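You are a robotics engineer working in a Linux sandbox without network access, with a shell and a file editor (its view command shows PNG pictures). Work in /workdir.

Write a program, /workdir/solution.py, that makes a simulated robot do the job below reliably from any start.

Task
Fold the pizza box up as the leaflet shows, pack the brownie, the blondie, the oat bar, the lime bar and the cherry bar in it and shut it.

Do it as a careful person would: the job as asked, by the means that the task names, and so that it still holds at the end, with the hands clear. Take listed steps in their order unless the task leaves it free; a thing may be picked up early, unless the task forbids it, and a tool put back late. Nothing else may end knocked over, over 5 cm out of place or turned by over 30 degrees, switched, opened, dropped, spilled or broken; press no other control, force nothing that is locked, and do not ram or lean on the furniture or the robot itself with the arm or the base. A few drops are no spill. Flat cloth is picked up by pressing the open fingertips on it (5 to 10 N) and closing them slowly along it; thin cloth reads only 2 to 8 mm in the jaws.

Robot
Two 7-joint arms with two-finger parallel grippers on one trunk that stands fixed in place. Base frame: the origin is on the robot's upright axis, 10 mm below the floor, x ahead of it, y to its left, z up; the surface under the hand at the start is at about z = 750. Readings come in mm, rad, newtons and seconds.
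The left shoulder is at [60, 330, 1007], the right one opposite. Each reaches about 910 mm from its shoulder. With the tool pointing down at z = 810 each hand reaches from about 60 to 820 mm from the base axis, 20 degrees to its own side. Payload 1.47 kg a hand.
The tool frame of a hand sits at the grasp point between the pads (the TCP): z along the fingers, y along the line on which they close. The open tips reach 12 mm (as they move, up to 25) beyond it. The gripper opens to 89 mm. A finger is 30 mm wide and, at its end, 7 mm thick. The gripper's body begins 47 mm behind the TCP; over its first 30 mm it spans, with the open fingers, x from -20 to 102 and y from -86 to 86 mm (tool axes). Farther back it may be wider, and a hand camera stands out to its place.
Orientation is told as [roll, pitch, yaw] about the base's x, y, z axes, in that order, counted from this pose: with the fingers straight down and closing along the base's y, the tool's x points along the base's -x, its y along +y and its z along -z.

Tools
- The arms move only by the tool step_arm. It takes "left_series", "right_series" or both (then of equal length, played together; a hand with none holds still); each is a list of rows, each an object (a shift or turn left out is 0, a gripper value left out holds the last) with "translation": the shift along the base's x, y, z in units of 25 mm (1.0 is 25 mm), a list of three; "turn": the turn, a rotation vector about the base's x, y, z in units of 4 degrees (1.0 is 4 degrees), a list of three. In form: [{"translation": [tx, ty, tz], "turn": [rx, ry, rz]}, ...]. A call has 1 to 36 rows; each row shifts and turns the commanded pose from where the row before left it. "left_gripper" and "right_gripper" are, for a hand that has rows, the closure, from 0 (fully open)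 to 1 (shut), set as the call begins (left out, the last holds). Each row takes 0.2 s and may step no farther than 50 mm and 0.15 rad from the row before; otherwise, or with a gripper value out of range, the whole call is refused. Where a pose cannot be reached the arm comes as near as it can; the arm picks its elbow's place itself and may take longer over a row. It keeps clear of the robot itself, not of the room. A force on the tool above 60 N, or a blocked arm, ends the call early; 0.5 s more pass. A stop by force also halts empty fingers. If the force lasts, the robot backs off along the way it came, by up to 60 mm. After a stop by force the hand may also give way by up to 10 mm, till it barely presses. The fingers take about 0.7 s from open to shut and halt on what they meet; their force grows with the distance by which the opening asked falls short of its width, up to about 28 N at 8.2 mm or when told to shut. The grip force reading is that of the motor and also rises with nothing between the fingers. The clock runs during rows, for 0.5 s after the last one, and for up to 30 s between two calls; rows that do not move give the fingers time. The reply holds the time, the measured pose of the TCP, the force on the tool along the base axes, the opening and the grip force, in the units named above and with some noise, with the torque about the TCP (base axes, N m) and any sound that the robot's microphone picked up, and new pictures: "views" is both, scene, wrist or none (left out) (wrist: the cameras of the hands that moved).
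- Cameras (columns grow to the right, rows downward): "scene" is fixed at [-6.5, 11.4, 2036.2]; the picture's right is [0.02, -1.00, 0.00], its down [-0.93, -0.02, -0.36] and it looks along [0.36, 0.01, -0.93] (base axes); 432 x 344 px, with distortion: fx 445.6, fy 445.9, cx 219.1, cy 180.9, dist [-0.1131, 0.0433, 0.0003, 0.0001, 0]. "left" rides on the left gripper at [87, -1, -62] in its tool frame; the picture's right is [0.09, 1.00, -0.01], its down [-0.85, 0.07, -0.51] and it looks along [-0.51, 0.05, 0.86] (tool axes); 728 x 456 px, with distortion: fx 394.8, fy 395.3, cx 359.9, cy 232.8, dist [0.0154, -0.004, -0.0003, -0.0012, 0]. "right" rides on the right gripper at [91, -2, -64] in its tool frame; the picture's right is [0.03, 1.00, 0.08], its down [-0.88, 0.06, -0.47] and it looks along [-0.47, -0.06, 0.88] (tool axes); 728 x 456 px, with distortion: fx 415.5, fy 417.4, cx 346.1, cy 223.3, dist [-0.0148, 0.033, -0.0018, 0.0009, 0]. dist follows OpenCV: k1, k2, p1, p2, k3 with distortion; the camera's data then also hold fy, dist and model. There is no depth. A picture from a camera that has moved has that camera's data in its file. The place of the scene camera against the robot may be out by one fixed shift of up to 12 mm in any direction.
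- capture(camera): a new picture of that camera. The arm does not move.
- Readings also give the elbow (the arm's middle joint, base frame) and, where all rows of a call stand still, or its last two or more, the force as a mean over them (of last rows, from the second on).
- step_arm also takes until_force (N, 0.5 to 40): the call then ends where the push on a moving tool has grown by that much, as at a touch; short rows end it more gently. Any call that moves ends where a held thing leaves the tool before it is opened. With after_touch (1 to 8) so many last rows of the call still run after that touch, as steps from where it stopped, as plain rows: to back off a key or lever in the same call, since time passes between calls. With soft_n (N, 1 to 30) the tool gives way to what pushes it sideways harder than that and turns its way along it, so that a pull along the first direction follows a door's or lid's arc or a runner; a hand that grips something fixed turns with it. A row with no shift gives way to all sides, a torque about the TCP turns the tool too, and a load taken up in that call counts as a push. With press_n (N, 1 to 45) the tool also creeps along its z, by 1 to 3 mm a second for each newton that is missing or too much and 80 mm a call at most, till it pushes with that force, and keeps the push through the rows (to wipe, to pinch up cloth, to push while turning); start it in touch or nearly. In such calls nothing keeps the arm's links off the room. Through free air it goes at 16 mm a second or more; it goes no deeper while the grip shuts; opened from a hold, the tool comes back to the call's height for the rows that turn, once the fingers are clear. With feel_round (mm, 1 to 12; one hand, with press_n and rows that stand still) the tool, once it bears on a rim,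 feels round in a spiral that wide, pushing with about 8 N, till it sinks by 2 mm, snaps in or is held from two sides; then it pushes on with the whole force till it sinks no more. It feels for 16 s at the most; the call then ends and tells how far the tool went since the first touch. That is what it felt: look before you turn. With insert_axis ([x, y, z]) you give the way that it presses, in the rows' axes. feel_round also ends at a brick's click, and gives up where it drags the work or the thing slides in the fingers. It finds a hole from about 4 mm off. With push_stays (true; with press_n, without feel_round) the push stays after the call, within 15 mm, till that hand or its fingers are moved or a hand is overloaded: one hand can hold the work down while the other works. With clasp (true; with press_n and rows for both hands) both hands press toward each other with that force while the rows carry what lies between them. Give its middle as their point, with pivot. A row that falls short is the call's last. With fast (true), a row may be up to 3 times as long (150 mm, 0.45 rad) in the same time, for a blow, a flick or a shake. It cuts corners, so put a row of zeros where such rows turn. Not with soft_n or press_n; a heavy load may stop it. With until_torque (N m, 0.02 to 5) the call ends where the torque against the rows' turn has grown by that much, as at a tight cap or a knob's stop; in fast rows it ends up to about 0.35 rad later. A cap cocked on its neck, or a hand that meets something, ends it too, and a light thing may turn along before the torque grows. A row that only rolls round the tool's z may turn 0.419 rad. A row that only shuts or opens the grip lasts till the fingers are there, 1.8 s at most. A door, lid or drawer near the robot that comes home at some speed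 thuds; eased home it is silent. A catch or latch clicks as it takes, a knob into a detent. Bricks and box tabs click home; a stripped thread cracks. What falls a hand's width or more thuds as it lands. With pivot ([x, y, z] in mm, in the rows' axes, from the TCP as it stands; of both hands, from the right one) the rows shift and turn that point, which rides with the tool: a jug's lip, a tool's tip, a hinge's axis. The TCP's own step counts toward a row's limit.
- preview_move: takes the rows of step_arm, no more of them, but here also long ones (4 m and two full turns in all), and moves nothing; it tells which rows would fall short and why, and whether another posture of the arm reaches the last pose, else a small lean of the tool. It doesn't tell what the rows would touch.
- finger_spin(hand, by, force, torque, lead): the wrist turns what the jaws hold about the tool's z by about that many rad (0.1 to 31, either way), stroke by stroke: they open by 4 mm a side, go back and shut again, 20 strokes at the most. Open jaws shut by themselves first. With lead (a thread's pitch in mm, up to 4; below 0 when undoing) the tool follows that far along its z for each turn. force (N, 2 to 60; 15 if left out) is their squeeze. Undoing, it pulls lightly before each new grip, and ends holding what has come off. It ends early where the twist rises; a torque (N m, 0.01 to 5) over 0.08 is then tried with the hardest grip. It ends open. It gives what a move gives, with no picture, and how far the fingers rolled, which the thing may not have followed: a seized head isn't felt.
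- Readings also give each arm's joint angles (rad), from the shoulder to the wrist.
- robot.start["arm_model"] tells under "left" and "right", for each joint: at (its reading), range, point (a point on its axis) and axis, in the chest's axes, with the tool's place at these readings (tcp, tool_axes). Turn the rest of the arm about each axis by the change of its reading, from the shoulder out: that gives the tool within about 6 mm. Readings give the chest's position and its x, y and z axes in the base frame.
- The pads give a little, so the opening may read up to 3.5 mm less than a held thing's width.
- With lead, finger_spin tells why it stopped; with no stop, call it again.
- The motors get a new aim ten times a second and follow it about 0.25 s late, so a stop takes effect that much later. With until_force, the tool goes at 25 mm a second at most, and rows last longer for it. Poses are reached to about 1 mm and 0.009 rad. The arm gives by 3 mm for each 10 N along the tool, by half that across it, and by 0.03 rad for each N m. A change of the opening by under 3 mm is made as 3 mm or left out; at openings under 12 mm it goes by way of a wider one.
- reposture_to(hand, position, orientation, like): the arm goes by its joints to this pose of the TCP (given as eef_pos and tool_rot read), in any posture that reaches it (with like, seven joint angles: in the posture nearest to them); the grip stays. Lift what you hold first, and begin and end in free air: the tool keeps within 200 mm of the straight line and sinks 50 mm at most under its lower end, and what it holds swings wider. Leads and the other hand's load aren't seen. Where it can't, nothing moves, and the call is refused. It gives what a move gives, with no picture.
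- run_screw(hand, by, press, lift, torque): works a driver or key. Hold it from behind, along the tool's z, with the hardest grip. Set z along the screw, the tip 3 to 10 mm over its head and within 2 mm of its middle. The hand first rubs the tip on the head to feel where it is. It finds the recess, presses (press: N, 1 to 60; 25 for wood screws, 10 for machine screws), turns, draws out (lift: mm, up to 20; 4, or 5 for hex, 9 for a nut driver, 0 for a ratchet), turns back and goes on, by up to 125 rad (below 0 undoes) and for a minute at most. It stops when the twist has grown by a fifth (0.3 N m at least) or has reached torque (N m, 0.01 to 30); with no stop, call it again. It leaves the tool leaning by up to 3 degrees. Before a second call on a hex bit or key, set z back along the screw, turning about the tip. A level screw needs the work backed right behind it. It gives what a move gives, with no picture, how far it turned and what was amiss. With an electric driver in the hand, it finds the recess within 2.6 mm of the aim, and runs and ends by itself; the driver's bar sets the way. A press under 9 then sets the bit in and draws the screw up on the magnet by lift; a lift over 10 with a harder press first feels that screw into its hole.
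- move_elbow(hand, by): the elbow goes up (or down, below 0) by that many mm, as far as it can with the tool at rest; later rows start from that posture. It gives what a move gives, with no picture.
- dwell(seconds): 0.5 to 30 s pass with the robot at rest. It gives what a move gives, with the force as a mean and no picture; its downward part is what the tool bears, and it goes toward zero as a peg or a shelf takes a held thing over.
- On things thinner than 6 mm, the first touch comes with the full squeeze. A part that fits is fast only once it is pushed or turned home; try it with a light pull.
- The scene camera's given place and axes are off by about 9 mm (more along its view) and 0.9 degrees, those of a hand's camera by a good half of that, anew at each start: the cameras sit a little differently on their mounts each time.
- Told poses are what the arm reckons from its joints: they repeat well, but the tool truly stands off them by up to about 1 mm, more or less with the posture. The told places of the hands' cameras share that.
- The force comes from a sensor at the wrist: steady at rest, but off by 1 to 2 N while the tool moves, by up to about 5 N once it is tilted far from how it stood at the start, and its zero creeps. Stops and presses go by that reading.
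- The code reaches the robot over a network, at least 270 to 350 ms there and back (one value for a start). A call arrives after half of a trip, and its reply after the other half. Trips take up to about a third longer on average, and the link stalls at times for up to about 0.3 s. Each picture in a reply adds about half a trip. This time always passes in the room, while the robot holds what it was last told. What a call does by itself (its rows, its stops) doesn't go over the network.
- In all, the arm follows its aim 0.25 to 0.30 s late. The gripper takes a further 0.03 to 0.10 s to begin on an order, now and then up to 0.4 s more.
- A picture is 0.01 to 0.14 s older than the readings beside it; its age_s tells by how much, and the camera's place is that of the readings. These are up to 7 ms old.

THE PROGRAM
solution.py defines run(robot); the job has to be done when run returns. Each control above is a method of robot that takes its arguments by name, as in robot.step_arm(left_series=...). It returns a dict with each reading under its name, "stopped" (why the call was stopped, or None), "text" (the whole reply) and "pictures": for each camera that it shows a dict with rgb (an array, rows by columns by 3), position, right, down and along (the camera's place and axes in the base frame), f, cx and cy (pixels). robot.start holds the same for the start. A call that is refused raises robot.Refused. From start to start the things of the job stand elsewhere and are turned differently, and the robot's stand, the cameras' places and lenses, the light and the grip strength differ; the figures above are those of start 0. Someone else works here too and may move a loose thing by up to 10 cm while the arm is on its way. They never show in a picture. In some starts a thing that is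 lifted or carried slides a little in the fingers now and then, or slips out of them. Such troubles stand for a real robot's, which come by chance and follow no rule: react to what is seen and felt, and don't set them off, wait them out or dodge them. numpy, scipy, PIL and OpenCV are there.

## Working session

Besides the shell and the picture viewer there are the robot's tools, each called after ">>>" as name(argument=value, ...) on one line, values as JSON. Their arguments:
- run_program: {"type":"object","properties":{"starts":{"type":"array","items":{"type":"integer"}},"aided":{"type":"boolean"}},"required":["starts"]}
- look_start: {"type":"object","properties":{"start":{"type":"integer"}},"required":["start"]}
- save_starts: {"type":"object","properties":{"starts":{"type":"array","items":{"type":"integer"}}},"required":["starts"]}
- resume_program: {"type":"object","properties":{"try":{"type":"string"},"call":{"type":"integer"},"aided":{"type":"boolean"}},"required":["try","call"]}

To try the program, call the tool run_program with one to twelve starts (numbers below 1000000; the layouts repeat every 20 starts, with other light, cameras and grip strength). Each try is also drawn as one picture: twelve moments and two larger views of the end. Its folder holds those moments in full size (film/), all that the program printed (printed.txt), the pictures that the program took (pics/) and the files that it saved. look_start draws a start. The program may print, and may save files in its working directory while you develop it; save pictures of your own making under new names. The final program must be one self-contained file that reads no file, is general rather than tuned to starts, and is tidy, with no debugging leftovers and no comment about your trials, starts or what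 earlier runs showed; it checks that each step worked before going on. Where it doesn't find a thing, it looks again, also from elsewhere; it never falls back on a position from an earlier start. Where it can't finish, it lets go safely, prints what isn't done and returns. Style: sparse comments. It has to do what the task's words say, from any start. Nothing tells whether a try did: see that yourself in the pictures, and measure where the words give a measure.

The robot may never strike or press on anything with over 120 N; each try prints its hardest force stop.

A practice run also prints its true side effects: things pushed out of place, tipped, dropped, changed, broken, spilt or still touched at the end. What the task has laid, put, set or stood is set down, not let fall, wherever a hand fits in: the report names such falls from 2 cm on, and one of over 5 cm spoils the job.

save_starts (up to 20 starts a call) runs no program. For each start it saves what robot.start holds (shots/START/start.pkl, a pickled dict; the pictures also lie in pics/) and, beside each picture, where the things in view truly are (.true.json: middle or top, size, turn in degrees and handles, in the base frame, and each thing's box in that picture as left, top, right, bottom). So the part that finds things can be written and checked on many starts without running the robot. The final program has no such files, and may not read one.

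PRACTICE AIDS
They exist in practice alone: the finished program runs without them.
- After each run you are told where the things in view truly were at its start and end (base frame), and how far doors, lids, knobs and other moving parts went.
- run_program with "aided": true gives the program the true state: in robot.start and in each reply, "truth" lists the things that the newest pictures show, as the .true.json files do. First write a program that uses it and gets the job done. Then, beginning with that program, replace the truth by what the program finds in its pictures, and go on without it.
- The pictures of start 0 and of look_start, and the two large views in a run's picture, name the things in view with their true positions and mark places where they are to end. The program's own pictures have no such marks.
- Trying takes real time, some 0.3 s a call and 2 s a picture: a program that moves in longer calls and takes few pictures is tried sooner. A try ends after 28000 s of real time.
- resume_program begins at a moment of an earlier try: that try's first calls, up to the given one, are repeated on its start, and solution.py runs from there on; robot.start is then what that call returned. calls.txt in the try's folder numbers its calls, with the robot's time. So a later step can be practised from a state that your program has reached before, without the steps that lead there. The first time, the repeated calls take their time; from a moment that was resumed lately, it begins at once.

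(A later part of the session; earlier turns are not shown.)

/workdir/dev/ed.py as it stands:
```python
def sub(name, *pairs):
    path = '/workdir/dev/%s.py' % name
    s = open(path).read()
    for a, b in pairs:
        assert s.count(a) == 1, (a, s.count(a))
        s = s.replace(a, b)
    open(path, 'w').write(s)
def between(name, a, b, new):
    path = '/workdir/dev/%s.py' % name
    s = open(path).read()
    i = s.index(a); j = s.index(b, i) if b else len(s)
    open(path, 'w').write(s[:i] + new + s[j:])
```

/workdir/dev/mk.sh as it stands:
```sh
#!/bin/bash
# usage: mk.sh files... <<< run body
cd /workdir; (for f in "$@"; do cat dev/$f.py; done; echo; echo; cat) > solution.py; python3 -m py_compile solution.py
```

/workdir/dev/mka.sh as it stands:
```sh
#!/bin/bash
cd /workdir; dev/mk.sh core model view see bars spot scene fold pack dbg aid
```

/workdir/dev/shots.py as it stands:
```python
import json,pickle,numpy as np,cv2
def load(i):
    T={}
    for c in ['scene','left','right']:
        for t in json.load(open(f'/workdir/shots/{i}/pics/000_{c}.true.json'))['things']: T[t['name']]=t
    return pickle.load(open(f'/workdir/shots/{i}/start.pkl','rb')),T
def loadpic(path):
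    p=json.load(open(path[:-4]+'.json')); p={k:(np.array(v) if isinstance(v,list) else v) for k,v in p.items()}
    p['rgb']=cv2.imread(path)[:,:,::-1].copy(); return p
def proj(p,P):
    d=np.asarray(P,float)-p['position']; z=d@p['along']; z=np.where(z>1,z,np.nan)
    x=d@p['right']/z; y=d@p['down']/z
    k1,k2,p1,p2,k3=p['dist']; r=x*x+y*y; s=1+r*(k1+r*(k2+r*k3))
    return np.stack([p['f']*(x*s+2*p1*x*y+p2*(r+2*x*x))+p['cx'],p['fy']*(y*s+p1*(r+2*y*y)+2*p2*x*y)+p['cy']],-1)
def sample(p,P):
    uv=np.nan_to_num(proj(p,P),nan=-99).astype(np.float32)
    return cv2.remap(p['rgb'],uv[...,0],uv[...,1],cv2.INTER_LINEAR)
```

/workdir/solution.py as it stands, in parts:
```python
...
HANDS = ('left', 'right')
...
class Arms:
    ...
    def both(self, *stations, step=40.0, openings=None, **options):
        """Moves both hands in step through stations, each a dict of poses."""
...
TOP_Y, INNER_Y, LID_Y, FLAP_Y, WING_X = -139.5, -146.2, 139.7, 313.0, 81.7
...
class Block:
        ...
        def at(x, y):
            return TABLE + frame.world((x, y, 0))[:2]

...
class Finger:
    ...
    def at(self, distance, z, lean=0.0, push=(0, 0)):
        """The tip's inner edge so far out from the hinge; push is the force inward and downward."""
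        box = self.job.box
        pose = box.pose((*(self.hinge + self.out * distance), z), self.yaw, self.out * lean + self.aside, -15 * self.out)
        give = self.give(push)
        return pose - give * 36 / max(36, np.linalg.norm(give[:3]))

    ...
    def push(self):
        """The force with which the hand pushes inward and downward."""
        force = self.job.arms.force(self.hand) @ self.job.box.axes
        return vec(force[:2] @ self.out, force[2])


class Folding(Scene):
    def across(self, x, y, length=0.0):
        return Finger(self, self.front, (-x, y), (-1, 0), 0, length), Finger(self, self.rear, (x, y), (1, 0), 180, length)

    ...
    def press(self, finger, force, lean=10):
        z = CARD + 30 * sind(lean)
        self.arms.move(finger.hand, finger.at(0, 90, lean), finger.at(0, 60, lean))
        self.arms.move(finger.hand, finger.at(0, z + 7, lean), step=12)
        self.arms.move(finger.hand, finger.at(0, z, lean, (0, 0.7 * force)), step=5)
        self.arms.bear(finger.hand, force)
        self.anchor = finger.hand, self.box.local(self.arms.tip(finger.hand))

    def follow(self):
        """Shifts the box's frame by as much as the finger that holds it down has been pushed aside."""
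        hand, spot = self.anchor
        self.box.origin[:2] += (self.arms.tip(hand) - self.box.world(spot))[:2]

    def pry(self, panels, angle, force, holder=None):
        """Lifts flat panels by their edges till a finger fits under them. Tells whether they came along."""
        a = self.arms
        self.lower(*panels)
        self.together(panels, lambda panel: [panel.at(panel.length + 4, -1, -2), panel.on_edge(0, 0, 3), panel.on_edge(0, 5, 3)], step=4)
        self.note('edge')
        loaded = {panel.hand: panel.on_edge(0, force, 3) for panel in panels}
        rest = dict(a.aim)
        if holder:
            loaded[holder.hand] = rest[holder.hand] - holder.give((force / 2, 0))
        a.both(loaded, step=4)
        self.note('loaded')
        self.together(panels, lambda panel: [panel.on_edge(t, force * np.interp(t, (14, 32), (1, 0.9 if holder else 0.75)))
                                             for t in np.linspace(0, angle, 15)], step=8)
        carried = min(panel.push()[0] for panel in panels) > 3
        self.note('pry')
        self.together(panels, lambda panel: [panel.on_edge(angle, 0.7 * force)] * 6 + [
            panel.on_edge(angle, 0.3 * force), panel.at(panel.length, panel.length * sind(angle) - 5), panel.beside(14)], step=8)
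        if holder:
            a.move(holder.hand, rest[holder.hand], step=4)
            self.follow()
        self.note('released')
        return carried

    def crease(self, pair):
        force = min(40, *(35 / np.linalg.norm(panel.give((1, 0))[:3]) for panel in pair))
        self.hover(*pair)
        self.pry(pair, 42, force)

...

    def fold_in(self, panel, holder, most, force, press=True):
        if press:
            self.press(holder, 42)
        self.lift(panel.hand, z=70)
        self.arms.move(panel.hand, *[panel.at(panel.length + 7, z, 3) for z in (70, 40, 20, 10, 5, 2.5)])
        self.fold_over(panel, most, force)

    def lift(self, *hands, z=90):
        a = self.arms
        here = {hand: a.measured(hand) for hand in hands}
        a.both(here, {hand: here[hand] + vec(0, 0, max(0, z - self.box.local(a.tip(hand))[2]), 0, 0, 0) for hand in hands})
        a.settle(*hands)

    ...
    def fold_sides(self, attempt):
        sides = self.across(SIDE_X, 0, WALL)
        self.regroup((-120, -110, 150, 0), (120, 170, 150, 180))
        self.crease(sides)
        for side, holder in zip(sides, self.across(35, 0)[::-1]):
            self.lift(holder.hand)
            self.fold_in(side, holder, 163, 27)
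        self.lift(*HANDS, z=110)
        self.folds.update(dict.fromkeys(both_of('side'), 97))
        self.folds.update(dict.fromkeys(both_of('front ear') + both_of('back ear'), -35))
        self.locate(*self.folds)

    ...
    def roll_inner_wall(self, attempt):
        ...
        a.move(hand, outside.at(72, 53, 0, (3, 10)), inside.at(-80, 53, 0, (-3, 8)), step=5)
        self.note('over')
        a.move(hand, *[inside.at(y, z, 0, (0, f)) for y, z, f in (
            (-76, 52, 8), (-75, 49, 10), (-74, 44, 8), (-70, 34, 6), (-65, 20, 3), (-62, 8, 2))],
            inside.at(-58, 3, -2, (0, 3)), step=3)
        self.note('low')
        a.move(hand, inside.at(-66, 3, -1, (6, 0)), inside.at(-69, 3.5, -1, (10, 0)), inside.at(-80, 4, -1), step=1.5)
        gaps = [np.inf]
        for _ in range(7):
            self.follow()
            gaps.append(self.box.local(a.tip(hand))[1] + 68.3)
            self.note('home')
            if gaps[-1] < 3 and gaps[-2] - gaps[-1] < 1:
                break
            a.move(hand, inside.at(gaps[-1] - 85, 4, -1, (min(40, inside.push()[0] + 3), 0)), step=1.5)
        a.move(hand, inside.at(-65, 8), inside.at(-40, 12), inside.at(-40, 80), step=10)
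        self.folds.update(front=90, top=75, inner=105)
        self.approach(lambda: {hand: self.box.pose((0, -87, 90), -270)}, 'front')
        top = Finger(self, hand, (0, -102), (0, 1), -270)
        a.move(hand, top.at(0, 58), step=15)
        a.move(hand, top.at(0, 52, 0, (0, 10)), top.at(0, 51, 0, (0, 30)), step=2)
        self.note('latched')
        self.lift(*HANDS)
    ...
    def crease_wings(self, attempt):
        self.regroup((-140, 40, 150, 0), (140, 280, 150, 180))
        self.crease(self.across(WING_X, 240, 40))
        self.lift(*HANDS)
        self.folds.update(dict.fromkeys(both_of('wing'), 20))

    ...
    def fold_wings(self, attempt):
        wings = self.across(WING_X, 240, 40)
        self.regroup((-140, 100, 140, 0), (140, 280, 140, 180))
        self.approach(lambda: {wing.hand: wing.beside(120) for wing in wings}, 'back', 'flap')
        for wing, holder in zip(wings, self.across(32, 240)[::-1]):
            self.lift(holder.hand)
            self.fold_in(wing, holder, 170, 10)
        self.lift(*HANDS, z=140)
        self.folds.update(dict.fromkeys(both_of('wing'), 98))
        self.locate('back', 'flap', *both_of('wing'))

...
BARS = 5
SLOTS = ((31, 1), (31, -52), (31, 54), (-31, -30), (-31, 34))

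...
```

```bash
cd /workdir && python3 - <<'EOF'
import sys; sys.path.insert(0,'dev')
from ed import *
sub('fold',
("""        for _ in range(7):
            self.follow()""","""        for _ in range(10):
            self.follow()"""),
("min(40, inside.push()[0] + 3)","min(42, inside.push()[0] + 5)"),
("""    def crease(self, pair):""","""    def crease(self, pair, angle):"""),
("self.pry(pair, 42, force)","self.pry(pair, angle, force)"),
("self.crease(sides)","self.crease(sides, 42)"),
("self.crease(self.across(WING_X, 240, 40))","self.crease(self.across(WING_X, 240, 40), 35)"),
("0.9 if holder else 0.75","0.9 if holder else 0.7"),
("""    def fold_in(self, panel, holder, most, force, press=True):
        if press:
            self.press(holder, 42)
        self.lift(panel.hand, z=70)
""","""    def fold_in(self, panel, holder, most, force):
        self.lift(*HANDS)
        self.arms.both({holder.hand: holder.at(0, 90, 10), panel.hand: panel.at(panel.length + 7, 90, 3)})
        self.press(holder, 42)
"""),
("""            self.lift(holder.hand)
            self.fold_in(side,""","""            self.fold_in(side,"""),
("""            self.lift(holder.hand)
            self.fold_in(wing,""","""            self.fold_in(wing,"""),
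)
sub('pack',
("SLOTS = ((31, 1), (31, -52), (31, 54), (-31, -30), (-31, 34))","SLOTS = ((-31, 1), (-31, -52), (-31, 54), (31, -30), (31, 34))"),
)
EOF
echo 'def run(robot): dev_run(Dev(robot), ALL)' | dev/mka.sh; python3 -c "import ast;ast.parse(open('solution.py').read())"
```

```text
(no output)
```

```bash
cd /workdir && python3 - <<'EOF'
import sys; sys.path.insert(0,'dev')
from ed import *
sub('fold',
("""        self.lift(*HANDS)
        self.arms.both({holder.hand: holder.at(0, 90, 10), panel.hand: panel.at(panel.length + 7, 90, 3)})""",
"""        self.lift(*HANDS, z=120)
        self.arms.both({holder.hand: holder.at(0, 120, 10), panel.hand: panel.at(panel.length + 7, 120, 3)})"""))
EOF
echo 'def run(robot): dev_run(Dev(robot), ALL)' | dev/mka.sh; python3 -c "import ast;ast.parse(open('solution.py').read())"
```

```text
(no output)
```

>>> run_program(starts=[5,17,12,19,0,21,6], aided=true)

```text
start 5: the program ran to its end; ended at 396 s after 200 calls; force stops 0; side effects: none; picture: runs/099_start5/film.png
truly, at the start (base frame, mm): pizza box middle [408.0, -58.0, 739.0], turned 2.0 degrees; brownie middle [610.0, 66.0, 762.0], turned 61.0 degrees; pizza box inside top [408.0, -56.0, 741.0], turned 2.0 degrees; blondie middle [625.0, 136.0, 761.0], turned -109.0 degrees; oat bar middle [617.0, -12.0, 762.0], turned 44.0 degrees; lime bar middle [610.0, -92.0, 761.0], turned -44.0 degrees; cherry bar middle [609.0, -167.0, 761.0], turned 113.0 degrees; pizza box right front ear middle [522.0, -172.0, 739.0], turned to -0.0 degrees (shut 90.0, open 0.0); pizza box inner wall middle [413.0, -228.0, 739.0], turned to 0.0 degrees (shut 90.0, open 0.0); pizza box lid middle [402.0, 169.0, 739.0], turned to 0.0 degrees (shut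 90.0, open 0.0); pizza box wall top middle [412.0, -201.0, 739.0], turned to -0.0 degrees (shut 90.0, open 0.0); pizza box right lid wing middle [503.0, 174.0, 739.0], turned to 0.0 degrees (shut 90.0, open 0.0); pizza box front wall middle [411.0, -173.0, 739.0], turned to -0.0 degrees (shut 90.0, open 0.0); pizza box back wall middle [405.0, 58.0, 739.0], turned to -0.0 degrees (shut 90.0, open 0.0); pizza box lid flap middle [399.0, 274.0, 739.0], turned to 0.0 degrees (shut 90.0, open 0.0); pizza box right back ear middle [515.0, 61.0, 739.0], turned to 0.0 degrees (shut 90.0, open 0.0)
truly, at the end (base frame, mm): pizza box middle [391.0, -52.0, 739.0], turned 1.0 degrees; brownie middle [610.0, 66.0, 762.0], turned 61.0 degrees; pizza box inside top [391.0, -50.0, 741.0], turned 1.0 degrees; blondie middle [625.0, 136.0, 761.0], turned -109.0 degrees; oat bar middle [617.0, -12.0, 762.0], turned 44.0 degrees; lime bar middle [610.0, -92.0, 761.0], turned -44.0 degrees; cherry bar middle [609.0, -167.0, 761.0], turned 113.0 degrees; pizza box inner wall middle [393.0, -203.0, 770.0], turned to 64.2 degrees (shut 90.0, open 0.0); pizza box right front ear middle [449.0, -136.0, 762.0], turned to 95.7 degrees (shut 90.0, open 0.0); pizza box left front ear middle [335.0, -136.0, 762.0], turned to 99.6 degrees (shut 90.0, open 0.0); pizza box right back ear middle [448.0, 34.0, 762.0], turned to 96.6 degrees (shut 90.0, open 0.0); pizza box wall top middle [393.0, -194.0, 746.0], turned to 4.7 degrees (shut 90.0, open 0.0); pizza box front wall middle [392.0, -167.0, 742.0], turned to 7.7 degrees (shut 90.0, open 0.0); pizza box left back ear middle [330.0, 32.0, 762.0], turned to 98.5 degrees (shut 90.0, open 0.0); pizza box back wall middle [389.0, 64.0, 739.0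], turned to 0.5 degrees (shut 90.0, open 0.0); pizza box lid middle [387.0, 175.0, 739.0], turned to -0.6 degrees (shut 90.0, open 0.0)
truly, parts that move: pizza box right front ear turns from 90 (shut) to 0 (open) degrees: -0 at the start, -78.9 to 170.9 on the way, 95.7 at the end; pizza box inner wall turns from 90 (shut) to 0 (open) degrees: 0 at the start, 0 to 122 on the way, 64.2 at the end; pizza box lid turns from 90 (shut) to 0 (open) degrees: 0 at the start, -0.6 to 0.1 on the way, -0.6 at the end; pizza box wall top turns from 90 (shut) to 0 (open) degrees: -0 at the start, -0 to 16.2 on the way, 4.7 at the end; pizza box right lid wing turns from 90 (shut) to 0 (open) degrees: 0 at the start, 0 to 0 on the way, 0 at the end; pizza box front wall turns from 90 (shut) to 0 (open) degrees: -0 at the start, -0.1 to 42.7 on the way, 7.7 at the end; pizza box back wall turns from 90 (shut) to 0 (open) degrees: -0 at the start, -0.2 to 0.6 on the way, 0.5 at the end; pizza box lid flap turns from 90 (shut) to 0 (open) degrees: 0 at the start, 0 to 0 on the way, 0 at the end
FAILED in roll_inner_wall Failure("truth says roll_inner_wall failed {'Ls': 92.0, 'Rs': 91.9, 'Lfe': 99.7, 'Lbe': 98.6, 'Rfe': 95.8, 'Rbe': 96.7, 'wt': 4.8, 'iw': 64.7, 'fw': 7.7}")

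start 17: the program ran to its end; ended at 424 s after 199 calls; force stops 0; side effects: none; picture: runs/099_start17/film.png
truly, at the start (base frame, mm): pizza box middle [600.0, -281.0, 736.0], turned 10.0 degrees; brownie middle [778.0, -100.0, 758.0], turned -178.0 degrees; pizza box inside top [600.0, -279.0, 737.0], turned 10.0 degrees; blondie middle [714.0, 157.0, 756.0], turned -58.0 degrees; oat bar middle [723.0, 75.0, 757.0], turned 106.0 degrees; lime bar middle [685.0, 239.0, 756.0], turned -97.0 degrees; cherry bar middle [732.0, 1.0, 756.0], turned -165.0 degrees; pizza box lid flap middle [542.0, 46.0, 736.0], turned to 0.0 degrees (shut 90.0, open 0.0); pizza box left lid wing middle [461.0, -73.0, 736.0], turned to 0.0 degrees (shut 90.0, open 0.0); pizza box left back ear middle [471.0, -187.0, 736.0], turned to 0.0 degrees (shut 90.0, open 0.0); pizza box lid middle [560.0, -58.0, 736.0], turned to 0.0 degrees (shut 90.0, open 0.0); pizza box left side middle [491.0, -300.0, 736.0], turned to 0.0 degrees (shut 90.0, open 0.0); pizza box back wall middle [580.0, -167.0, 736.0], turned to -0.0 degrees (shut 90.0, open 0.0); pizza box right lid wing middle [659.0, -37.0, 736.0], turned to 0.0 degrees (shut 90.0, open 0.0); marble slab middle [730.0, 69.0, 740.0], turned -74.0 degrees; pizza box left front ear middle [512.0, -416.0, 736.0], turned to -0.0 degrees (shut 90.0, open 0.0)
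truly, at the end (base frame, mm): pizza box middle [486.0, -69.0, 736.0], turned 1.0 degrees; brownie middle [778.0, -100.0, 758.0], turned -178.0 degrees; pizza box inside top [486.0, -68.0, 738.0], turned 1.0 degrees; blondie middle [714.0, 157.0, 756.0], turned -58.0 degrees; oat bar middle [723.0, 75.0, 757.0], turned 106.0 degrees; lime bar middle [685.0, 239.0, 756.0], turned -97.0 degrees; cherry bar middle [732.0, 1.0, 756.0], turned -165.0 degrees; pizza box inner wall middle [489.0, -221.0, 766.0], turned to 67.8 degrees (shut 90.0, open 0.0); pizza box right front ear middle [544.0, -153.0, 759.0], turned to 96.7 degrees (shut 90.0, open 0.0); pizza box left front ear middle [431.0, -154.0, 759.0], turned to 98.4 degrees (shut 90.0, open 0.0); pizza box right back ear middle [543.0, 17.0, 759.0], turned to 96.5 degrees (shut 90.0, open 0.0); pizza box wall top middle [489.0, -212.0, 743.0], turned to 1.0 degrees (shut 90.0, open 0.0); pizza box front wall middle [488.0, -185.0, 739.0], turned to 7.4 degrees (shut 90.0, open 0.0); pizza box left back ear middle [425.0, 14.0, 759.0], turned to 98.4 degrees (shut 90.0, open 0.0); pizza box back wall middle [483.0, 46.0, 736.0], turned to 0.0 degrees (shut 90.0, open 0.0); pizza box lid middle [481.0, 157.0, 736.0], turned to -0.0 degrees (shut 90.0, open 0.0)
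truly, parts that move: pizza box lid flap turns from 90 (shut) to 0 (open) degrees: 0 at the start, 0 to 0 on the way, 0 at the end; pizza box left lid wing turns from 90 (shut) to 0 (open) degrees: 0 at the start, 0 to 0 on the way, 0 at the end; pizza box left back ear turns from 90 (shut) to 0 (open) degrees: 0 at the start, -78.4 to 172 on the way, 98.4 at the end; pizza box lid turns from 90 (shut) to 0 (open) degrees: 0 at the start, 0 to 0.2 on the way, -0 at the end; pizza box left side turns from 90 (shut) to 0 (open) degrees: 0 at the start, -0.3 to 160.8 on the way, 91.9 at the end; pizza box back wall turns from 90 (shut) to 0 (open) degrees: -0 at the start, -0.2 to 0.1 on the way, 0 at the end; pizza box right lid wing turns from 90 (shut) to 0 (open) degrees: 0 at the start, 0 to 0 on the way, 0 at the end; pizza box left front ear turns from 90 (shut) to 0 (open) degrees: -0 at the start, -78.5 to 172 on the way, 98.4 at the end
FAILED in roll_inner_wall Failure("truth says roll_inner_wall failed {'Ls': 92.0, 'Rs': 92.0, 'Lfe': 98.5, 'Lbe': 98.5, 'Rfe': 96.8, 'Rbe': 96.6, 'wt': 1.0, 'iw': 68.3, 'fw': 7.4}")

start 12: the program ran to its end; ended at 398 s after 201 calls; force stops 0; side effects: none; picture: runs/099_start12/film.png
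truly, at the start (base frame, mm): pizza box middle [392.0, -59.0, 735.0], turned 177.0 degrees; brownie middle [580.0, 125.0, 757.0], turned 120.0 degrees; pizza box inside top [391.0, -60.0, 737.0], turned 177.0 degrees; blondie middle [631.0, -26.0, 757.0], turned -138.0 degrees; oat bar middle [608.0, 39.0, 756.0], turned -92.0 degrees; lime bar middle [553.0, 210.0, 757.0], turned 129.0 degrees; cherry bar middle [652.0, -105.0, 757.0], turned -38.0 degrees; pizza box inner wall middle [401.0, 111.0, 735.0], turned to 0.0 degrees (shut 90.0, open 0.0); pizza box wall top middle [399.0, 84.0, 735.0], turned to -0.0 degrees (shut 90.0, open 0.0); pizza box front wall middle [398.0, 57.0, 735.0], turned to -0.0 degrees (shut 90.0, open 0.0); pizza box back wall middle [385.0, -174.0, 735.0], turned to -0.0 degrees (shut 90.0, open 0.0); pizza box left back ear middle [495.0, -180.0, 735.0], turned to 0.0 degrees (shut 90.0, open 0.0); pizza box left front ear middle [508.0, 53.0, 735.0], turned to -0.0 degrees (shut 90.0, open 0.0); pizza box left side middle [502.0, -65.0, 735.0], turned to 0.0 degrees (shut 90.0, open 0.0); pizza box right front ear middle [288.0, 65.0, 735.0], turned to -0.0 degrees (shut 90.0, open 0.0); pizza box lid middle [379.0, -285.0, 735.0], turned to 0.0 degrees (shut 90.0, open 0.0)
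truly, at the end (base frame, mm): pizza box middle [378.0, 39.0, 735.0], turned -178.0 degrees; brownie middle [580.0, 125.0, 757.0], turned 120.0 degrees; pizza box inside top [378.0, 37.0, 737.0], turned -178.0 degrees; blondie middle [631.0, -26.0, 757.0], turned -138.0 degrees; oat bar middle [608.0, 39.0, 756.0], turned -92.0 degrees; lime bar middle [553.0, 210.0, 757.0], turned 129.0 degrees; cherry bar middle [652.0, -105.0, 757.0], turned -38.0 degrees; pizza box inner wall middle [373.0, 189.0, 768.0], turned to 64.2 degrees (shut 90.0, open 0.0); pizza box left front ear middle [432.0, 126.0, 758.0], turned to 95.5 degrees (shut 90.0, open 0.0); pizza box right front ear middle [319.0, 121.0, 758.0], turned to 97.9 degrees (shut 90.0, open 0.0); pizza box wall top middle [373.0, 181.0, 744.0], turned to 5.3 degrees (shut 90.0, open 0.0); pizza box front wall middle [374.0, 154.0, 739.0], turned to 9.3 degrees (shut 90.0, open 0.0); pizza box right back ear middle [322.0, -48.0, 758.0], turned to 96.8 degrees (shut 90.0, open 0.0); pizza box left back ear middle [440.0, -44.0, 758.0], turned to 96.8 degrees (shut 90.0, open 0.0); pizza box back wall middle [382.0, -77.0, 735.0], turned to 0.1 degrees (shut 90.0, open 0.0); pizza box lid middle [386.0, -187.0, 735.0], turned to -0.1 degrees (shut 90.0, open 0.0)
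truly, parts that move: pizza box inner wall turns from 90 (shut) to 0 (open) degrees: 0 at the start, 0 to 120.9 on the way, 64.2 at the end; pizza box wall top turns from 90 (shut) to 0 (open) degrees: -0 at the start, -0 to 17.2 on the way, 5.3 at the end; pizza box front wall turns from 90 (shut) to 0 (open) degrees: -0 at the start, -0 to 42.6 on the way, 9.3 at the end; pizza box back wall turns from 90 (shut) to 0 (open) degrees: -0 at the start, -0.2 to 0.2 on the way, 0.1 at the end; pizza box left back ear turns from 90 (shut) to 0 (open) degrees: 0 at the start, -78.9 to 172 on the way, 96.8 at the end; pizza box left front ear turns from 90 (shut) to 0 (open) degrees: -0 at the start, -78.9 to 170.5 on the way, 95.5 at the end; pizza box left side turns from 90 (shut) to 0 (open) degrees: 0 at the start, 0 to 161.6 on the way, 91.9 at the end; pizza box right front ear turns from 90 (shut) to 0 (open) degrees: -0 at the start, -78.9 to 171.6 on the way, 97.9 at the end
FAILED in roll_inner_wall Failure("truth says roll_inner_wall failed {'Ls': 91.9, 'Rs': 92.0, 'Rfe': 97.9, 'Rbe': 96.8, 'Lfe': 95.6, 'Lbe': 96.9, 'wt': 5.3, 'iw': 64.6, 'fw': 9.2}")

start 19: the program ran to its end; ended at 742 s after 369 calls; force stops 0; side effects: cherry bar is still touched; picture: runs/099_start19/film.png
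truly, at the start (base frame, mm): pizza box middle [533.0, -1.0, 732.0], turned -1.0 degrees; brownie middle [764.0, -23.0, 754.0], turned 59.0 degrees; pizza box inside top [533.0, 1.0, 734.0], turned -1.0 degrees; blondie middle [750.0, -201.0, 753.0], turned 141.0 degrees; oat bar middle [764.0, -105.0, 753.0], turned -43.0 degrees; lime bar middle [766.0, 156.0, 753.0], turned 101.0 degrees; cherry bar middle [763.0, 57.0, 753.0], turned 147.0 degrees; pizza box inner wall middle [529.0, -171.0, 732.0], turned to 0.0 degrees (shut 90.0, open 0.0); pizza box wall top middle [530.0, -144.0, 732.0], turned to -0.0 degrees (shut 90.0, open 0.0); pizza box left back ear middle [425.0, 117.0, 732.0], turned to 0.0 degrees (shut 90.0, open 0.0); pizza box left lid wing middle [438.0, 231.0, 732.0], turned to 0.0 degrees (shut 90.0, open 0.0); pizza box front wall middle [530.0, -116.0, 732.0], turned to -0.0 degrees (shut 90.0, open 0.0); pizza box right front ear middle [641.0, -121.0, 732.0], turned to -0.0 degrees (shut 90.0, open 0.0); pizza box back wall middle [536.0, 115.0, 732.0], turned to -0.0 degrees (shut 90.0, open 0.0); pizza box lid middle [538.0, 226.0, 732.0], turned to 0.0 degrees (shut 90.0, open 0.0); pizza box left front ear middle [420.0, -115.0, 732.0], turned to -0.0 degrees (shut 90.0, open 0.0)
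truly, at the end (base frame, mm): pizza box middle [479.0, -20.0, 732.0], turned 4.0 degrees; brownie middle [764.0, -23.0, 754.0], turned 59.0 degrees; pizza box inside top [479.0, -19.0, 734.0], turned 4.0 degrees; blondie middle [449.0, -22.0, 744.0], turned 3.0 degrees; oat bar middle [764.0, -105.0, 753.0], turned -43.0 degrees; lime bar middle [451.0, -72.0, 745.0], turned 4.0 degrees; cherry bar middle [763.0, 56.0, 753.0], turned 147.0 degrees; marble slab middle [759.0, -17.0, 736.0], turned -90.0 degrees; box leaflet middle [922.0, 44.0, 863.0], turned -86.0 degrees; pizza box right side middle [565.0, -15.0, 756.0], turned to 91.5 degrees (shut 90.0, open 0.0); pizza box right back ear middle [533.0, 69.0, 755.0], turned to 95.6 degrees (shut 90.0, open 0.0); pizza box right lid wing middle [544.0, 206.0, 780.0], turned to 100.9 degrees (shut 90.0, open 0.0); pizza box back wall middle [472.0, 95.0, 737.0], turned to 12.0 degrees (shut 90.0, open 0.0); pizza box inner wall middle [485.0, -105.0, 756.0], turned to 87.8 degrees (shut 90.0, open 0.0); pizza box wall top middle [485.0, -109.0, 780.0], turned to 91.3 degrees (shut 90.0, open 0.0); pizza box front wall middle [485.0, -112.0, 756.0], turned to 89.4 degrees (shut 90.0, open 0.0)
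truly, parts that move: pizza box inner wall turns from 90 (shut) to 0 (open) degrees: 0 at the start, 0 to 108.3 on the way, 87.8 at the end; pizza box wall top turns from 90 (shut) to 0 (open) degrees: -0 at the start, -0 to 96.9 on the way, 91.3 at the end; pizza box left back ear turns from 90 (shut) to 0 (open) degrees: 0 at the start, -74.6 to 171.7 on the way, 98.5 at the end; pizza box left lid wing turns from 90 (shut) to 0 (open) degrees: 0 at the start, 0 to 171.7 on the way, 100.6 at the end; pizza box front wall turns from 90 (shut) to 0 (open) degrees: -0 at the start, -0.1 to 91.4 on the way, 89.4 at the end; pizza box right front ear turns from 90 (shut) to 0 (open) degrees: -0 at the start, -78.9 to 170.5 on the way, 89.6 at the end; pizza box back wall turns from 90 (shut) to 0 (open) degrees: -0 at the start, -0.2 to 90.7 on the way, 12 at the end; pizza box lid turns from 90 (shut) to 0 (open) degrees: 0 at the start, 0 to 16.2 on the way, 0.8 at the end
FAILED in pack Failure('stopped in row 1 (left hand): the held thing left the tool; the commanded pose is now the measured one')

start 0: the program ran to its end; ended at 400 s after 203 calls; force stops 0; side effects: bake box right dust is still touched; bake box left dust is still touched; picture: runs/099_start0/film.png
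truly, at the start (base frame, mm): pizza box middle [399.0, 26.0, 751.0], turned 6.0 degrees; brownie middle [606.0, -131.0, 773.0], turned 163.0 degrees; pizza box inside top [399.0, 28.0, 753.0], turned 6.0 degrees; blondie middle [589.0, -47.0, 774.0], turned 0.0 degrees; oat bar middle [603.0, 47.0, 773.0], turned 12.0 degrees; lime bar middle [606.0, -191.0, 773.0], turned 77.0 degrees; cherry bar middle [594.0, -268.0, 773.0], turned -38.0 degrees; pizza box inner wall middle [417.0, -143.0, 751.0], turned to 0.0 degrees (shut 90.0, open 0.0); pizza box wall top middle [415.0, -116.0, 751.0], turned to -0.0 degrees (shut 90.0, open 0.0); pizza box back wall middle [387.0, 141.0, 751.0], turned to -0.0 degrees (shut 90.0, open 0.0); marble slab middle [603.0, -119.0, 756.0], turned -91.0 degrees; pizza box right back ear middle [497.0, 153.0, 751.0], turned to 0.0 degrees (shut 90.0, open 0.0); pizza box right front ear middle [522.0, -79.0, 751.0], turned to -0.0 degrees (shut 90.0, open 0.0); pizza box front wall middle [412.0, -89.0, 751.0], turned to -0.0 degrees (shut 90.0, open 0.0); pizza box lid middle [375.0, 251.0, 751.0], turned to 0.0 degrees (shut 90.0, open 0.0); pizza box right lid wing middle [475.0, 265.0, 751.0], turned to 0.0 degrees (shut 90.0, open 0.0)
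truly, at the end (base frame, mm): pizza box middle [370.0, 2.0, 751.0], turned -15.0 degrees; brownie middle [606.0, -131.0, 773.0], turned 163.0 degrees; blondie middle [589.0, -47.0, 774.0], turned 0.0 degrees; oat bar middle [603.0, 47.0, 773.0], turned 12.0 degrees; lime bar middle [606.0, -191.0, 773.0], turned 77.0 degrees; cherry bar middle [594.0, -268.0, 773.0], turned -38.0 degrees; pizza box right lid wing middle [525.0, 199.0, 751.0], turned to -0.0 degrees (shut 90.0, open 0.0); pizza box left lid wing middle [330.0, 249.0, 751.0], turned to 0.0 degrees (shut 90.0, open 0.0); pizza box lid middle [427.0, 221.0, 751.0], turned to -0.0 degrees (shut 90.0, open 0.0); pizza box lid flap middle [453.0, 323.0, 751.0], turned to 0.0 degrees (shut 90.0, open 0.0); pizza box right back ear middle [448.0, 70.0, 774.0], turned to 95.4 degrees (shut 90.0, open 0.0); pizza box left back ear middle [334.0, 99.0, 774.0], turned to 97.8 degrees (shut 90.0, open 0.0); pizza box back wall middle [399.0, 114.0, 751.0], turned to 0.0 degrees (shut 90.0, open 0.0); pizza box right side middle [453.0, -20.0, 775.0], turned to 91.5 degrees (shut 90.0, open 0.0); pizza box left side middle [287.0, 23.0, 775.0], turned to 91.5 degrees (shut 90.0, open 0.0); box leaflet middle [794.0, 91.0, 882.0], turned -88.0 degrees
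truly, parts that move: pizza box inner wall turns from 90 (shut) to 0 (open) degrees: 0 at the start, -0.1 to 108.6 on the way, 88.9 at the end; pizza box wall top turns from 90 (shut) to 0 (open) degrees: -0 at the start, -0.9 to 97 on the way, 90.2 at the end; pizza box back wall turns from 90 (shut) to 0 (open) degrees: -0 at the start, -0.2 to 0.1 on the way, 0 at the end; pizza box right back ear turns from 90 (shut) to 0 (open) degrees: 0 at the start, -78.9 to 170.7 on the way, 95.4 at the end; pizza box right front ear turns from 90 (shut) to 0 (open) degrees: -0 at the start, -78.9 to 168.7 on the way, 89.6 at the end; pizza box front wall turns from 90 (shut) to 0 (open) degrees: -0 at the start, -0 to 91.4 on the way, 89.4 at the end; pizza box lid turns from 90 (shut) to 0 (open) degrees: 0 at the start, 0 to 0.2 on the way, -0 at the end; pizza box right lid wing turns from 90 (shut) to 0 (open) degrees: 0 at the start, 0 to 0 on the way, -0 at the end
FAILED in crease_wings Failure('stopped in row 8 (right hand): the arm was blocked (hand on something outside); the commanded pose is now the measured one')

start 21: the program ran to its end; ended at 160 s after 81 calls; force stops 0; side effects: none; picture: runs/099_start21/film.png
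truly, at the start (base frame, mm): pizza box middle [460.0, -171.0, 744.0], turned 29.0 degrees; brownie middle [628.0, -67.0, 766.0], turned 58.0 degrees; pizza box inside top [459.0, -169.0, 745.0], turned 29.0 degrees; blondie middle [602.0, 72.0, 765.0], turned 26.0 degrees; oat bar middle [655.0, -141.0, 765.0], turned 152.0 degrees; lime bar middle [612.0, 2.0, 766.0], turned 169.0 degrees; cherry bar middle [575.0, 146.0, 766.0], turned 109.0 degrees; pizza box right lid wing middle [438.0, 79.0, 744.0], turned to 0.0 degrees (shut 90.0, open 0.0); pizza box lid flap middle [300.0, 121.0, 744.0], turned to 0.0 degrees (shut 90.0, open 0.0); pizza box lid middle [351.0, 28.0, 744.0], turned to 0.0 degrees (shut 90.0, open 0.0); pizza box left side middle [362.0, -224.0, 744.0], turned to 0.0 degrees (shut 90.0, open 0.0); pizza box back wall middle [404.0, -69.0, 744.0], turned to -0.0 degrees (shut 90.0, open 0.0); pizza box right back ear middle [501.0, -17.0, 744.0], turned to 0.0 degrees (shut 90.0, open 0.0); pizza box front wall middle [515.0, -272.0, 744.0], turned to -0.0 degrees (shut 90.0, open 0.0); pizza box left back ear middle [307.0, -123.0, 744.0], turned to 0.0 degrees (shut 90.0, open 0.0); pizza box left front ear middle [419.0, -327.0, 744.0], turned to -0.0 degrees (shut 90.0, open 0.0)
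truly, at the end (base frame, mm): pizza box middle [429.0, -106.0, 744.0], turned 13.0 degrees; brownie middle [628.0, -67.0, 766.0], turned 58.0 degrees; pizza box inside top [429.0, -104.0, 746.0], turned 13.0 degrees; blondie middle [602.0, 72.0, 765.0], turned 26.0 degrees; oat bar middle [655.0, -141.0, 765.0], turned 152.0 degrees; lime bar middle [612.0, 2.0, 766.0], turned 169.0 degrees; cherry bar middle [575.0, 146.0, 766.0], turned 109.0 degrees; pizza box left side middle [321.0, -130.0, 748.0], turned to 9.3 degrees (shut 90.0, open 0.0); pizza box right side middle [537.0, -82.0, 749.0], turned to 11.9 degrees (shut 90.0, open 0.0); pizza box left back ear middle [297.0, -17.0, 748.0], turned to 1.0 degrees (shut 90.0, open 0.0); pizza box right front ear middle [562.0, -197.0, 749.0], turned to 0.0 degrees (shut 90.0, open 0.0); pizza box front wall middle [454.0, -219.0, 744.0], turned to 0.4 degrees (shut 90.0, open 0.0); pizza box left front ear middle [347.0, -245.0, 748.0], turned to 0.6 degrees (shut 90.0, open 0.0); pizza box wall top middle [460.0, -246.0, 744.0], turned to 0.2 degrees (shut 90.0, open 0.0); pizza box right back ear middle [512.0, 30.0, 749.0], turned to 0.0 degrees (shut 90.0, open 0.0); pizza box back wall middle [404.0, 7.0, 744.0], turned to -0.0 degrees (shut 90.0, open 0.0)
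truly, parts that move: pizza box right lid wing turns from 90 (shut) to 0 (open) degrees: 0 at the start, 0 to 0 on the way, 0 at the end; pizza box lid flap turns from 90 (shut) to 0 (open) degrees: 0 at the start, 0 to 0.1 on the way, 0.1 at the end; pizza box lid turns from 90 (shut) to 0 (open) degrees: 0 at the start, 0 to 0.1 on the way, 0 at the end; pizza box left side turns from 90 (shut) to 0 (open) degrees: 0 at the start, -0.1 to 53.5 on the way, 9.3 at the end; pizza box back wall turns from 90 (shut) to 0 (open) degrees: -0 at the start, -0 to 0.9 on the way, -0 at the end; pizza box right back ear turns from 90 (shut) to 0 (open) degrees: 0 at the start, 0 to 0 on the way, 0 at the end; pizza box front wall turns from 90 (shut) to 0 (open) degrees: -0 at the start, -0 to 0.4 on the way, 0.4 at the end; pizza box left back ear turns from 90 (shut) to 0 (open) degrees: 0 at the start, 0 to 1 on the way, 1 at the end
FAILED in fold_sides Failure("truth says fold_sides failed {'Ls': 9.3, 'Rs': 11.9}")

start 6: the program ran to its end; ended at 951 s after 485 calls; force stops 0; side effects: none; picture: runs/099_start6/film.png
truly, at the start (base frame, mm): pizza box middle [460.0, -27.0, 734.0], turned 0.0 degrees; brownie middle [668.0, -16.0, 755.0], turned -3.0 degrees; pizza box inside top [460.0, -25.0, 736.0], turned 0.0 degrees; blondie middle [692.0, -168.0, 755.0], turned 16.0 degrees; oat bar middle [666.0, 146.0, 755.0], turned 142.0 degrees; lime bar middle [681.0, 62.0, 756.0], turned 172.0 degrees; cherry bar middle [694.0, -77.0, 756.0], turned 20.0 degrees; pizza box right lid wing middle [563.0, 202.0, 734.0], turned to 0.0 degrees (shut 90.0, open 0.0); pizza box lid middle [462.0, 199.0, 734.0], turned to 0.0 degrees (shut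 90.0, open 0.0); pizza box right back ear middle [572.0, 87.0, 734.0], turned to 0.0 degrees (shut 90.0, open 0.0); pizza box back wall middle [461.0, 89.0, 734.0], turned to -0.0 degrees (shut 90.0, open 0.0); pizza box lid flap middle [463.0, 305.0, 734.0], turned to 0.0 degrees (shut 90.0, open 0.0); pizza box left lid wing middle [362.0, 203.0, 734.0], turned to 0.0 degrees (shut 90.0, open 0.0); pizza box inner wall middle [459.0, -197.0, 734.0], turned to 0.0 degrees (shut 90.0, open 0.0); pizza box left back ear middle [351.0, 89.0, 734.0], turned to 0.0 degrees (shut 90.0, open 0.0); pizza box wall top middle [459.0, -170.0, 734.0], turned to -0.0 degrees (shut 90.0, open 0.0)
truly, at the end (base frame, mm): pizza box inside top [424.0, -45.0, 736.0], turned 1.0 degrees; pizza box wall top middle [426.0, -135.0, 782.0], turned to 91.0 degrees (shut 90.0, open 0.0); pizza box front wall middle [426.0, -138.0, 758.0], turned to 89.4 degrees (shut 90.0, open 0.0); pizza box inner wall middle [426.0, -131.0, 758.0], turned to 88.2 degrees (shut 90.0, open 0.0); pizza box lid flap middle [425.0, -127.0, 756.0], turned to 85.3 degrees (shut 90.0, open 0.0); pizza box back wall middle [422.0, 46.0, 758.0], turned to 87.7 degrees (shut 90.0, open 0.0); pizza box lid middle [424.0, -40.0, 779.0], turned to 94.5 degrees (shut 90.0, open 0.0); pizza box right lid wing middle [502.0, -41.0, 760.0], turned to 100.7 degrees (shut 90.0, open 0.0); pizza box left lid wing middle [345.0, -44.0, 760.0], turned to 100.7 degrees (shut 90.0, open 0.0); pizza box right side middle [510.0, -45.0, 758.0], turned to 91.4 degrees (shut 90.0, open 0.0); pizza box left side middle [338.0, -48.0, 758.0], turned to 91.4 degrees (shut 90.0, open 0.0); marble slab middle [678.0, -3.0, 738.0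], turned -87.0 degrees; pulp strainer middle [410.0, -476.0, 745.0], turned -91.0 degrees; box leaflet middle [866.0, 57.0, 865.0], turned -93.0 degrees; drip dish middle [309.0, -557.0, 741.0], turned -141.0 degrees
truly, parts that move: pizza box right lid wing turns from 90 (shut) to 0 (open) degrees: 0 at the start, 0 to 172 on the way, 100.7 at the end; pizza box lid turns from 90 (shut) to 0 (open) degrees: 0 at the start, -0.8 to 94.5 on the way, 94.5 at the end; pizza box right back ear turns from 90 (shut) to 0 (open) degrees: 0 at the start, -78.9 to 169.2 on the way, 94.7 at the end; pizza box back wall turns from 90 (shut) to 0 (open) degrees: -0 at the start, -0.2 to 91 on the way, 87.7 at the end; pizza box lid flap turns from 90 (shut) to 0 (open) degrees: 0 at the start, 0 to 102 on the way, 85.3 at the end; pizza box left lid wing turns from 90 (shut) to 0 (open) degrees: 0 at the start, 0 to 172 on the way, 100.7 at the end; pizza box inner wall turns from 90 (shut) to 0 (open) degrees: 0 at the start, 0 to 109.6 on the way, 88.2 at the end; pizza box left back ear turns from 90 (shut) to 0 (open) degrees: 0 at the start, -78.9 to 172 on the way, 98.1 at the end
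```

```bash
cd /workdir; for s in 5 12; do echo == $s; cut -c1-170 runs/099_start$s/log.txt | sed 's/  */ /g' | sed -n '/^raise_front/,/low/p' | head -12; done; for s in 19 0; do echo == $s; cut -c1-170 runs/099_start$s/log.txt | sed 's/  */ /g' | sed -n '/^raise_front/,/low/p' | head -10 | tail -6; done; echo == 21;  cut -c1-170 runs/099_start21/log.txt | sed 's/  */ /g' | sed -n '/^fold_sides/,$p'; echo == 21 old; cut -c1-170 runs/095_start21/printed.txt | head -5
```

```text
== 5
raise_front
 L10 t=298 ok 0.74 moved 6.4 err [-0.4 0.5] -0.1 Ls=92 Rs=92
 edge [ 0.1 -207.8 0.5] F[ 1 -7 3] [-1. 52.3 4.1] F[ 2 1 46] 
 loaded [ -0.3 -206.7 0.2] F[ 0 -22 4] [-1.6 53.5 3.8] F[ 1 13 46] 
 pry [ -0.2 -190.3 37.1] F[ 0 -12 10] [-1.6 53.9 3.8] F[ 1 13 46] wt=14 iw=36 
 released [ 1.3 -208. 14.2] F[0 0 1] [-0.9 52.3 4. ] F[ 1 -6 44] wt=2 iw=16 
 pried [ -0.3 -213.3 2.8] F[0 0 1] [-0.9 52.4 4. ] F[ 2 -5 43] 
 raised [ -0. -137.6 72.8] F[ 0 -3 3] [-1. 55.5 4. ] F[-1 0 46] fw=43 wt=16 iw=40 
roll_inner_wall
 raised [ -0.6 -105.9 42.2] F[ 0 -1 2] [-1. 55.5 4. ] F[-1 0 46] fw=28 wt=13 iw=122 
 over [ -0.1 -101.3 64. ] F[0 0 0] [-1. 55.5 4. ] F[-1 1 46] fw=19 wt=5 iw=65 
 over [ -3. -92.5 56.5] F[0 0 0] [-1. 55.5 4. ] F[ 0 0 46] 
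== 12
raise_front
 L10 t=303 ok 0.83 moved 3.1 err [ 1.5 -0.5] 0.0 Ls=92 Rs=92
 edge [ -0.1 -206.4 0.3] F[-1 -4 4] [-3.4 51.8 3.9] F[ 1 -1 44] 
 loaded [ -0. -206.1 0.3] F[ -1 -20 4] [-3.4 51.9 3.9] F[ 0 10 45] 
 pry [ -0.2 -190.2 37.5] F[ 0 -11 8] [-3.4 52.2 3.9] F[ 0 10 45] wt=15 iw=35 
 released [ -0.1 -212.8 14.1] F[ 0 -1 1] [-3.4 51.8 3.9] F[-1 -1 44] wt=2 iw=15 
 pried [ -0.1 -213.5 3.1] F[0 0 0] [-3.4 51.8 3.9] F[-1 -1 45] 
 raised [ 0.1 -138.3 72. ] F[-3 -4 4] [-3.4 51.9 3.9] F[-1 -1 44] fw=43 wt=17 iw=42 
roll_inner_wall
 raised [ 0.9 -105.4 42.8] F[ 0 -2 2] [-3.4 51.9 3.9] F[-1 -1 45] fw=28 wt=14 iw=121 
 over [ 0.1 -102. 64.1] F[ 0 -1 0] [-3.4 51.9 3.9] F[ 0 -1 45] fw=19 wt=5 iw=65 
 over [ -2.2 -92.6 57. ] F[0 0 1] [-3.4 52. 3.9] F[ 0 -1 44] 
== 19
 pry [ 0.4 -188.7 37.1] F[ 1 -11 8] [-2.5 52.5 4.3] F[ 0 8 42] wt=13 iw=41 
 released [ 0.6 -213.6 13.6] F[0 0 0] [-2.5 52.1 4.2] F[-2 0 45] wt=0 iw=19 
 pried [ 0.3 -214.1 2.1] F[0 0 0] [-2.5 52.1 4.2] F[-2 -1 45] 
 raised [ 0.7 -139.5 71.6] F[ 1 -2 1] [-2.5 52.1 4.2] F[-1 -1 44] fw=50 wt=10 iw=35 
roll_inner_wall
 raised [ -0.3 -106.9 40.1] F[ 0 -3 -1] [-2.5 52.2 4.2] F[-2 -1 44] fw=91 wt=2 iw=20 
== 0
 pry [ -0.3 -189.8 38. ] F[ -3 -10 7] [-4. 51.4 3.7] F[-2 7 45] wt=14 iw=37 
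 released [ -0.8 -211.8 14.6] F[-1 0 0] [-4.3 51. 3.7] F[-2 -2 45] wt=-1 iw=16 
 pried [ -0.6 -212.8 3.5] F[0 0 0] [-4.2 50.9 3.7] F[-2 -3 46] 
 raised [ -0.2 -137. 72.6] F[ 0 -2 2] [-4.3 51. 3.7] F[-1 -3 47] fw=52 wt=10 iw=32 
roll_inner_wall
 raised [ -0.7 -106.7 42.1] F[ 1 -6 0] [-4.2 51.2 3.7] F[-2 -3 46] fw=91 wt=2 iw=18 
== 21
fold_sides
 L6 t=84 ok 0.96 moved 2.8 err [0.6 0.1] 0.0 
 edge [-150. -0.8 -0.5] F[-5 0 0] [149. 0.1 0.3] F[5 1 4] 
 loaded [-149.3 0.9 -0. ] F[-39 0 0] [149.2 0.3 0.4] F[39 1 4] 
 pry [-135.2 2.6 36.8] F[-21 -1 18] [135.8 1.4 29.8] F[24 0 12] Ls=54 Rs=38 
 released [-155.1 -0.5 13.8] F[0 0 0] [153.6 -0.4 14.9] F[0 0 0] Ls=26 Rs=16 
 flat [-68.7 -4.7 3. ] F[-4 -3 15] [50. 0.6 4.6] F[-2 2 41] Ls=-0 
 flat [-48.6 2.4 4.5] F[ 2 -1 31] [63.5 2.8 4.2] F[ 0 3 24] Rs=12 
 L7 t=156 ok 0.19 moved 30.0 err [-36.1 2.3] -8.8 Ls=9
FAILED Failure("truth says fold_sides failed {'Ls': 9.3, 'Rs': 11.9}") [('dev_run', 1376)] []
 failed 
== 21 old
fold_flap
  L0 t=457 ok 0.80 moved 5.1 err [-1.4  0.2] -0.2 Ls=92 Rs=92 Lbe=95 Rbe=95 wt=93 iw=86 bw=4 lid=6 Lw=27 Rw=22
  die [ -0.2 359.8   7.6] F[ 0 -1 -1]   
  stamped [ -2.8 190.9   4. ] F[-2 -1 44] [ -1.  360.8   6.7] F[ 1  3 -1] lid=4 fl=22  
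  flap [ -2.8 190.9   4. ] F[-2 -1 44] [ -1.  326.   30.6] F[ 0  3 -1] fl=92  
```

```bash
cd /workdir && ls runs/099_start21/pics | tail -22 | tr '\n' ' '; sed -n '48,70p' runs/099_start21/calls.txt | cut -c1-110; cat dev/mont.py dev/lab.py
```

```text
060_left.json 060_left.png 063_left.json 063_left.png 065_left.json 065_left.png 078_left.json 078_left.png 092_left.json 092_left.png 096_left.json 096_left.png 097_right.json 097_right.png 098_scene.json 098_scene.png 099_left.json 099_left.png 100_right.json 100_right.png 101_scene.json 101_scene.png 48 95.0 s capture
49 99.1 s step_arm
50 99.4 s capture
51 103.2 s step_arm
52 103.5 s capture
53 105.5 s step_arm
54 107.0 s step_arm
55 108.2 s step_arm
56 109.9 s step_arm
57 112.2 s step_arm
58 113.4 s step_arm
59 115.7 s step_arm
60 121.1 s step_arm
61 125.4 s dwell
62 125.8 s capture
63 129.2 s step_arm
64 130.9 s step_arm
65 132.3 s step_arm
66 133.6 s step_arm
67 135.3 s step_arm
68 137.2 s step_arm
69 138.2 s step_arm
70 140.5 s step_arm
import sys,cv2,numpy as np
# usage: mont.py out cols scale flip files...
out,cols,scale,flip=sys.argv[1],int(sys.argv[2]),float(sys.argv[3]),int(sys.argv[4])
ims=[]
for f in sys.argv[5:]:
    im=cv2.imread(f)
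    if flip and 'scene' not in f: im=im[::-1,::-1].copy()
    if ims: s=H/im.shape[0]
    else: s=scale
    im=cv2.resize(im,None,fx=s,fy=s,interpolation=cv2.INTER_AREA if s<1 else cv2.INTER_CUBIC)
    if not ims: H=im.shape[0]
    cv2.putText(im,f.split('/')[-1][:-4],(3,14),0,0.5,(0,255,255),1)
    ims.append(im)
W=max(i.shape[1] for i in ims);H=max(i.shape[0] for i in ims)
ims=[cv2.copyMakeBorder(i,0,H-i.shape[0],0,W-i.shape[1],0) for i in ims]
while len(ims)%cols: ims.append(np.zeros_like(ims[0]))
cv2.imwrite(out,np.vstack([np.hstack(ims[i:i+cols]) for i in range(0,len(ims),cols)]))
import sys,pickle,glob,time; sys.path.insert(0,'/workdir/dev')
from shots import load
import os
for _f in ('core','dbg','model','view','see','bars','spot'):
    if os.path.exists(f'/workdir/dev/{_f}.py'): exec(compile(open(f'/workdir/dev/{_f}.py').read(),_f,'exec'))
def recs(path): return pickle.load(open(path+'/rec.pkl','rb'))
def tru(r): return {t['name']:t for t in r.get('truth') or []}
NAMES=('brownie','blondie','oat bar','lime bar','cherry bar')
def shot(i):
    s,T=load(i); F=true_frame(T); F.origin[2]-=.3; M=pickle.load(open('/workdir/dev/mounts.pkl','rb'))[i]
    for k in range(i%20,80,20):
        for n,t in load(k)[1].items(): T.setdefault(n,t)
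    return [View(c,s,M[c]) for c in ('left','right','scene')],F,T
def draw(o,F,folds,scale=1):
    im=np.uint8(o.view.picture['rgb'])[:,:,::-1].copy()
    im=cv2.resize(im,None,fx=scale,fy=scale,interpolation=cv2.INTER_AREA if scale<1 else cv2.INTER_CUBIC)
    m=getattr(o,'matched',np.ones(len(o.flat),bool))
    for p,k in zip(o.view.project(o.points(F,folds)),m): cv2.circle(im,tuple(np.int32(((p+.5)*scale-.5)*8)),9,(255,0,0) if k else (0,0,255),-1,cv2.LINE_AA,3)
    return im if o.view.camera=='scene' else im[::-1,::-1]
def sheet(ims,cols,path='/workdir/v/b.png'):
    W=max(i.shape[1] for i in ims);H=max(i.shape[0] for i in ims)
    ims=[cv2.copyMakeBorder(np.ascontiguousarray(i),0,H-i.shape[0],0,W-i.shape[1],0) for i in ims]
    while len(ims)%cols: ims.append(np.zeros_like(ims[0]))
    cv2.imwrite(path,np.vstack([np.hstack(ims[i:i+cols]) for i in range(0,len(ims),cols)]))
def views_of(r,mounts=None):
    out=[]
    for c,s in r['shots']:
        s=dict(s,pictures={k:dict(p,rgb=cv2.imdecode(p['rgb'],1)) for k,p in s['pictures'].items()})
        out.append(View(c,s,(mounts or r['mounts'])[c]))
    return out
```

```bash
cd /workdir && P=runs/099_start21/pics; python3 dev/mont.py v/a.png 3 0.55 1 $P/063_left.png $P/065_left.png $P/078_left.png
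```

```text
(no output)
```

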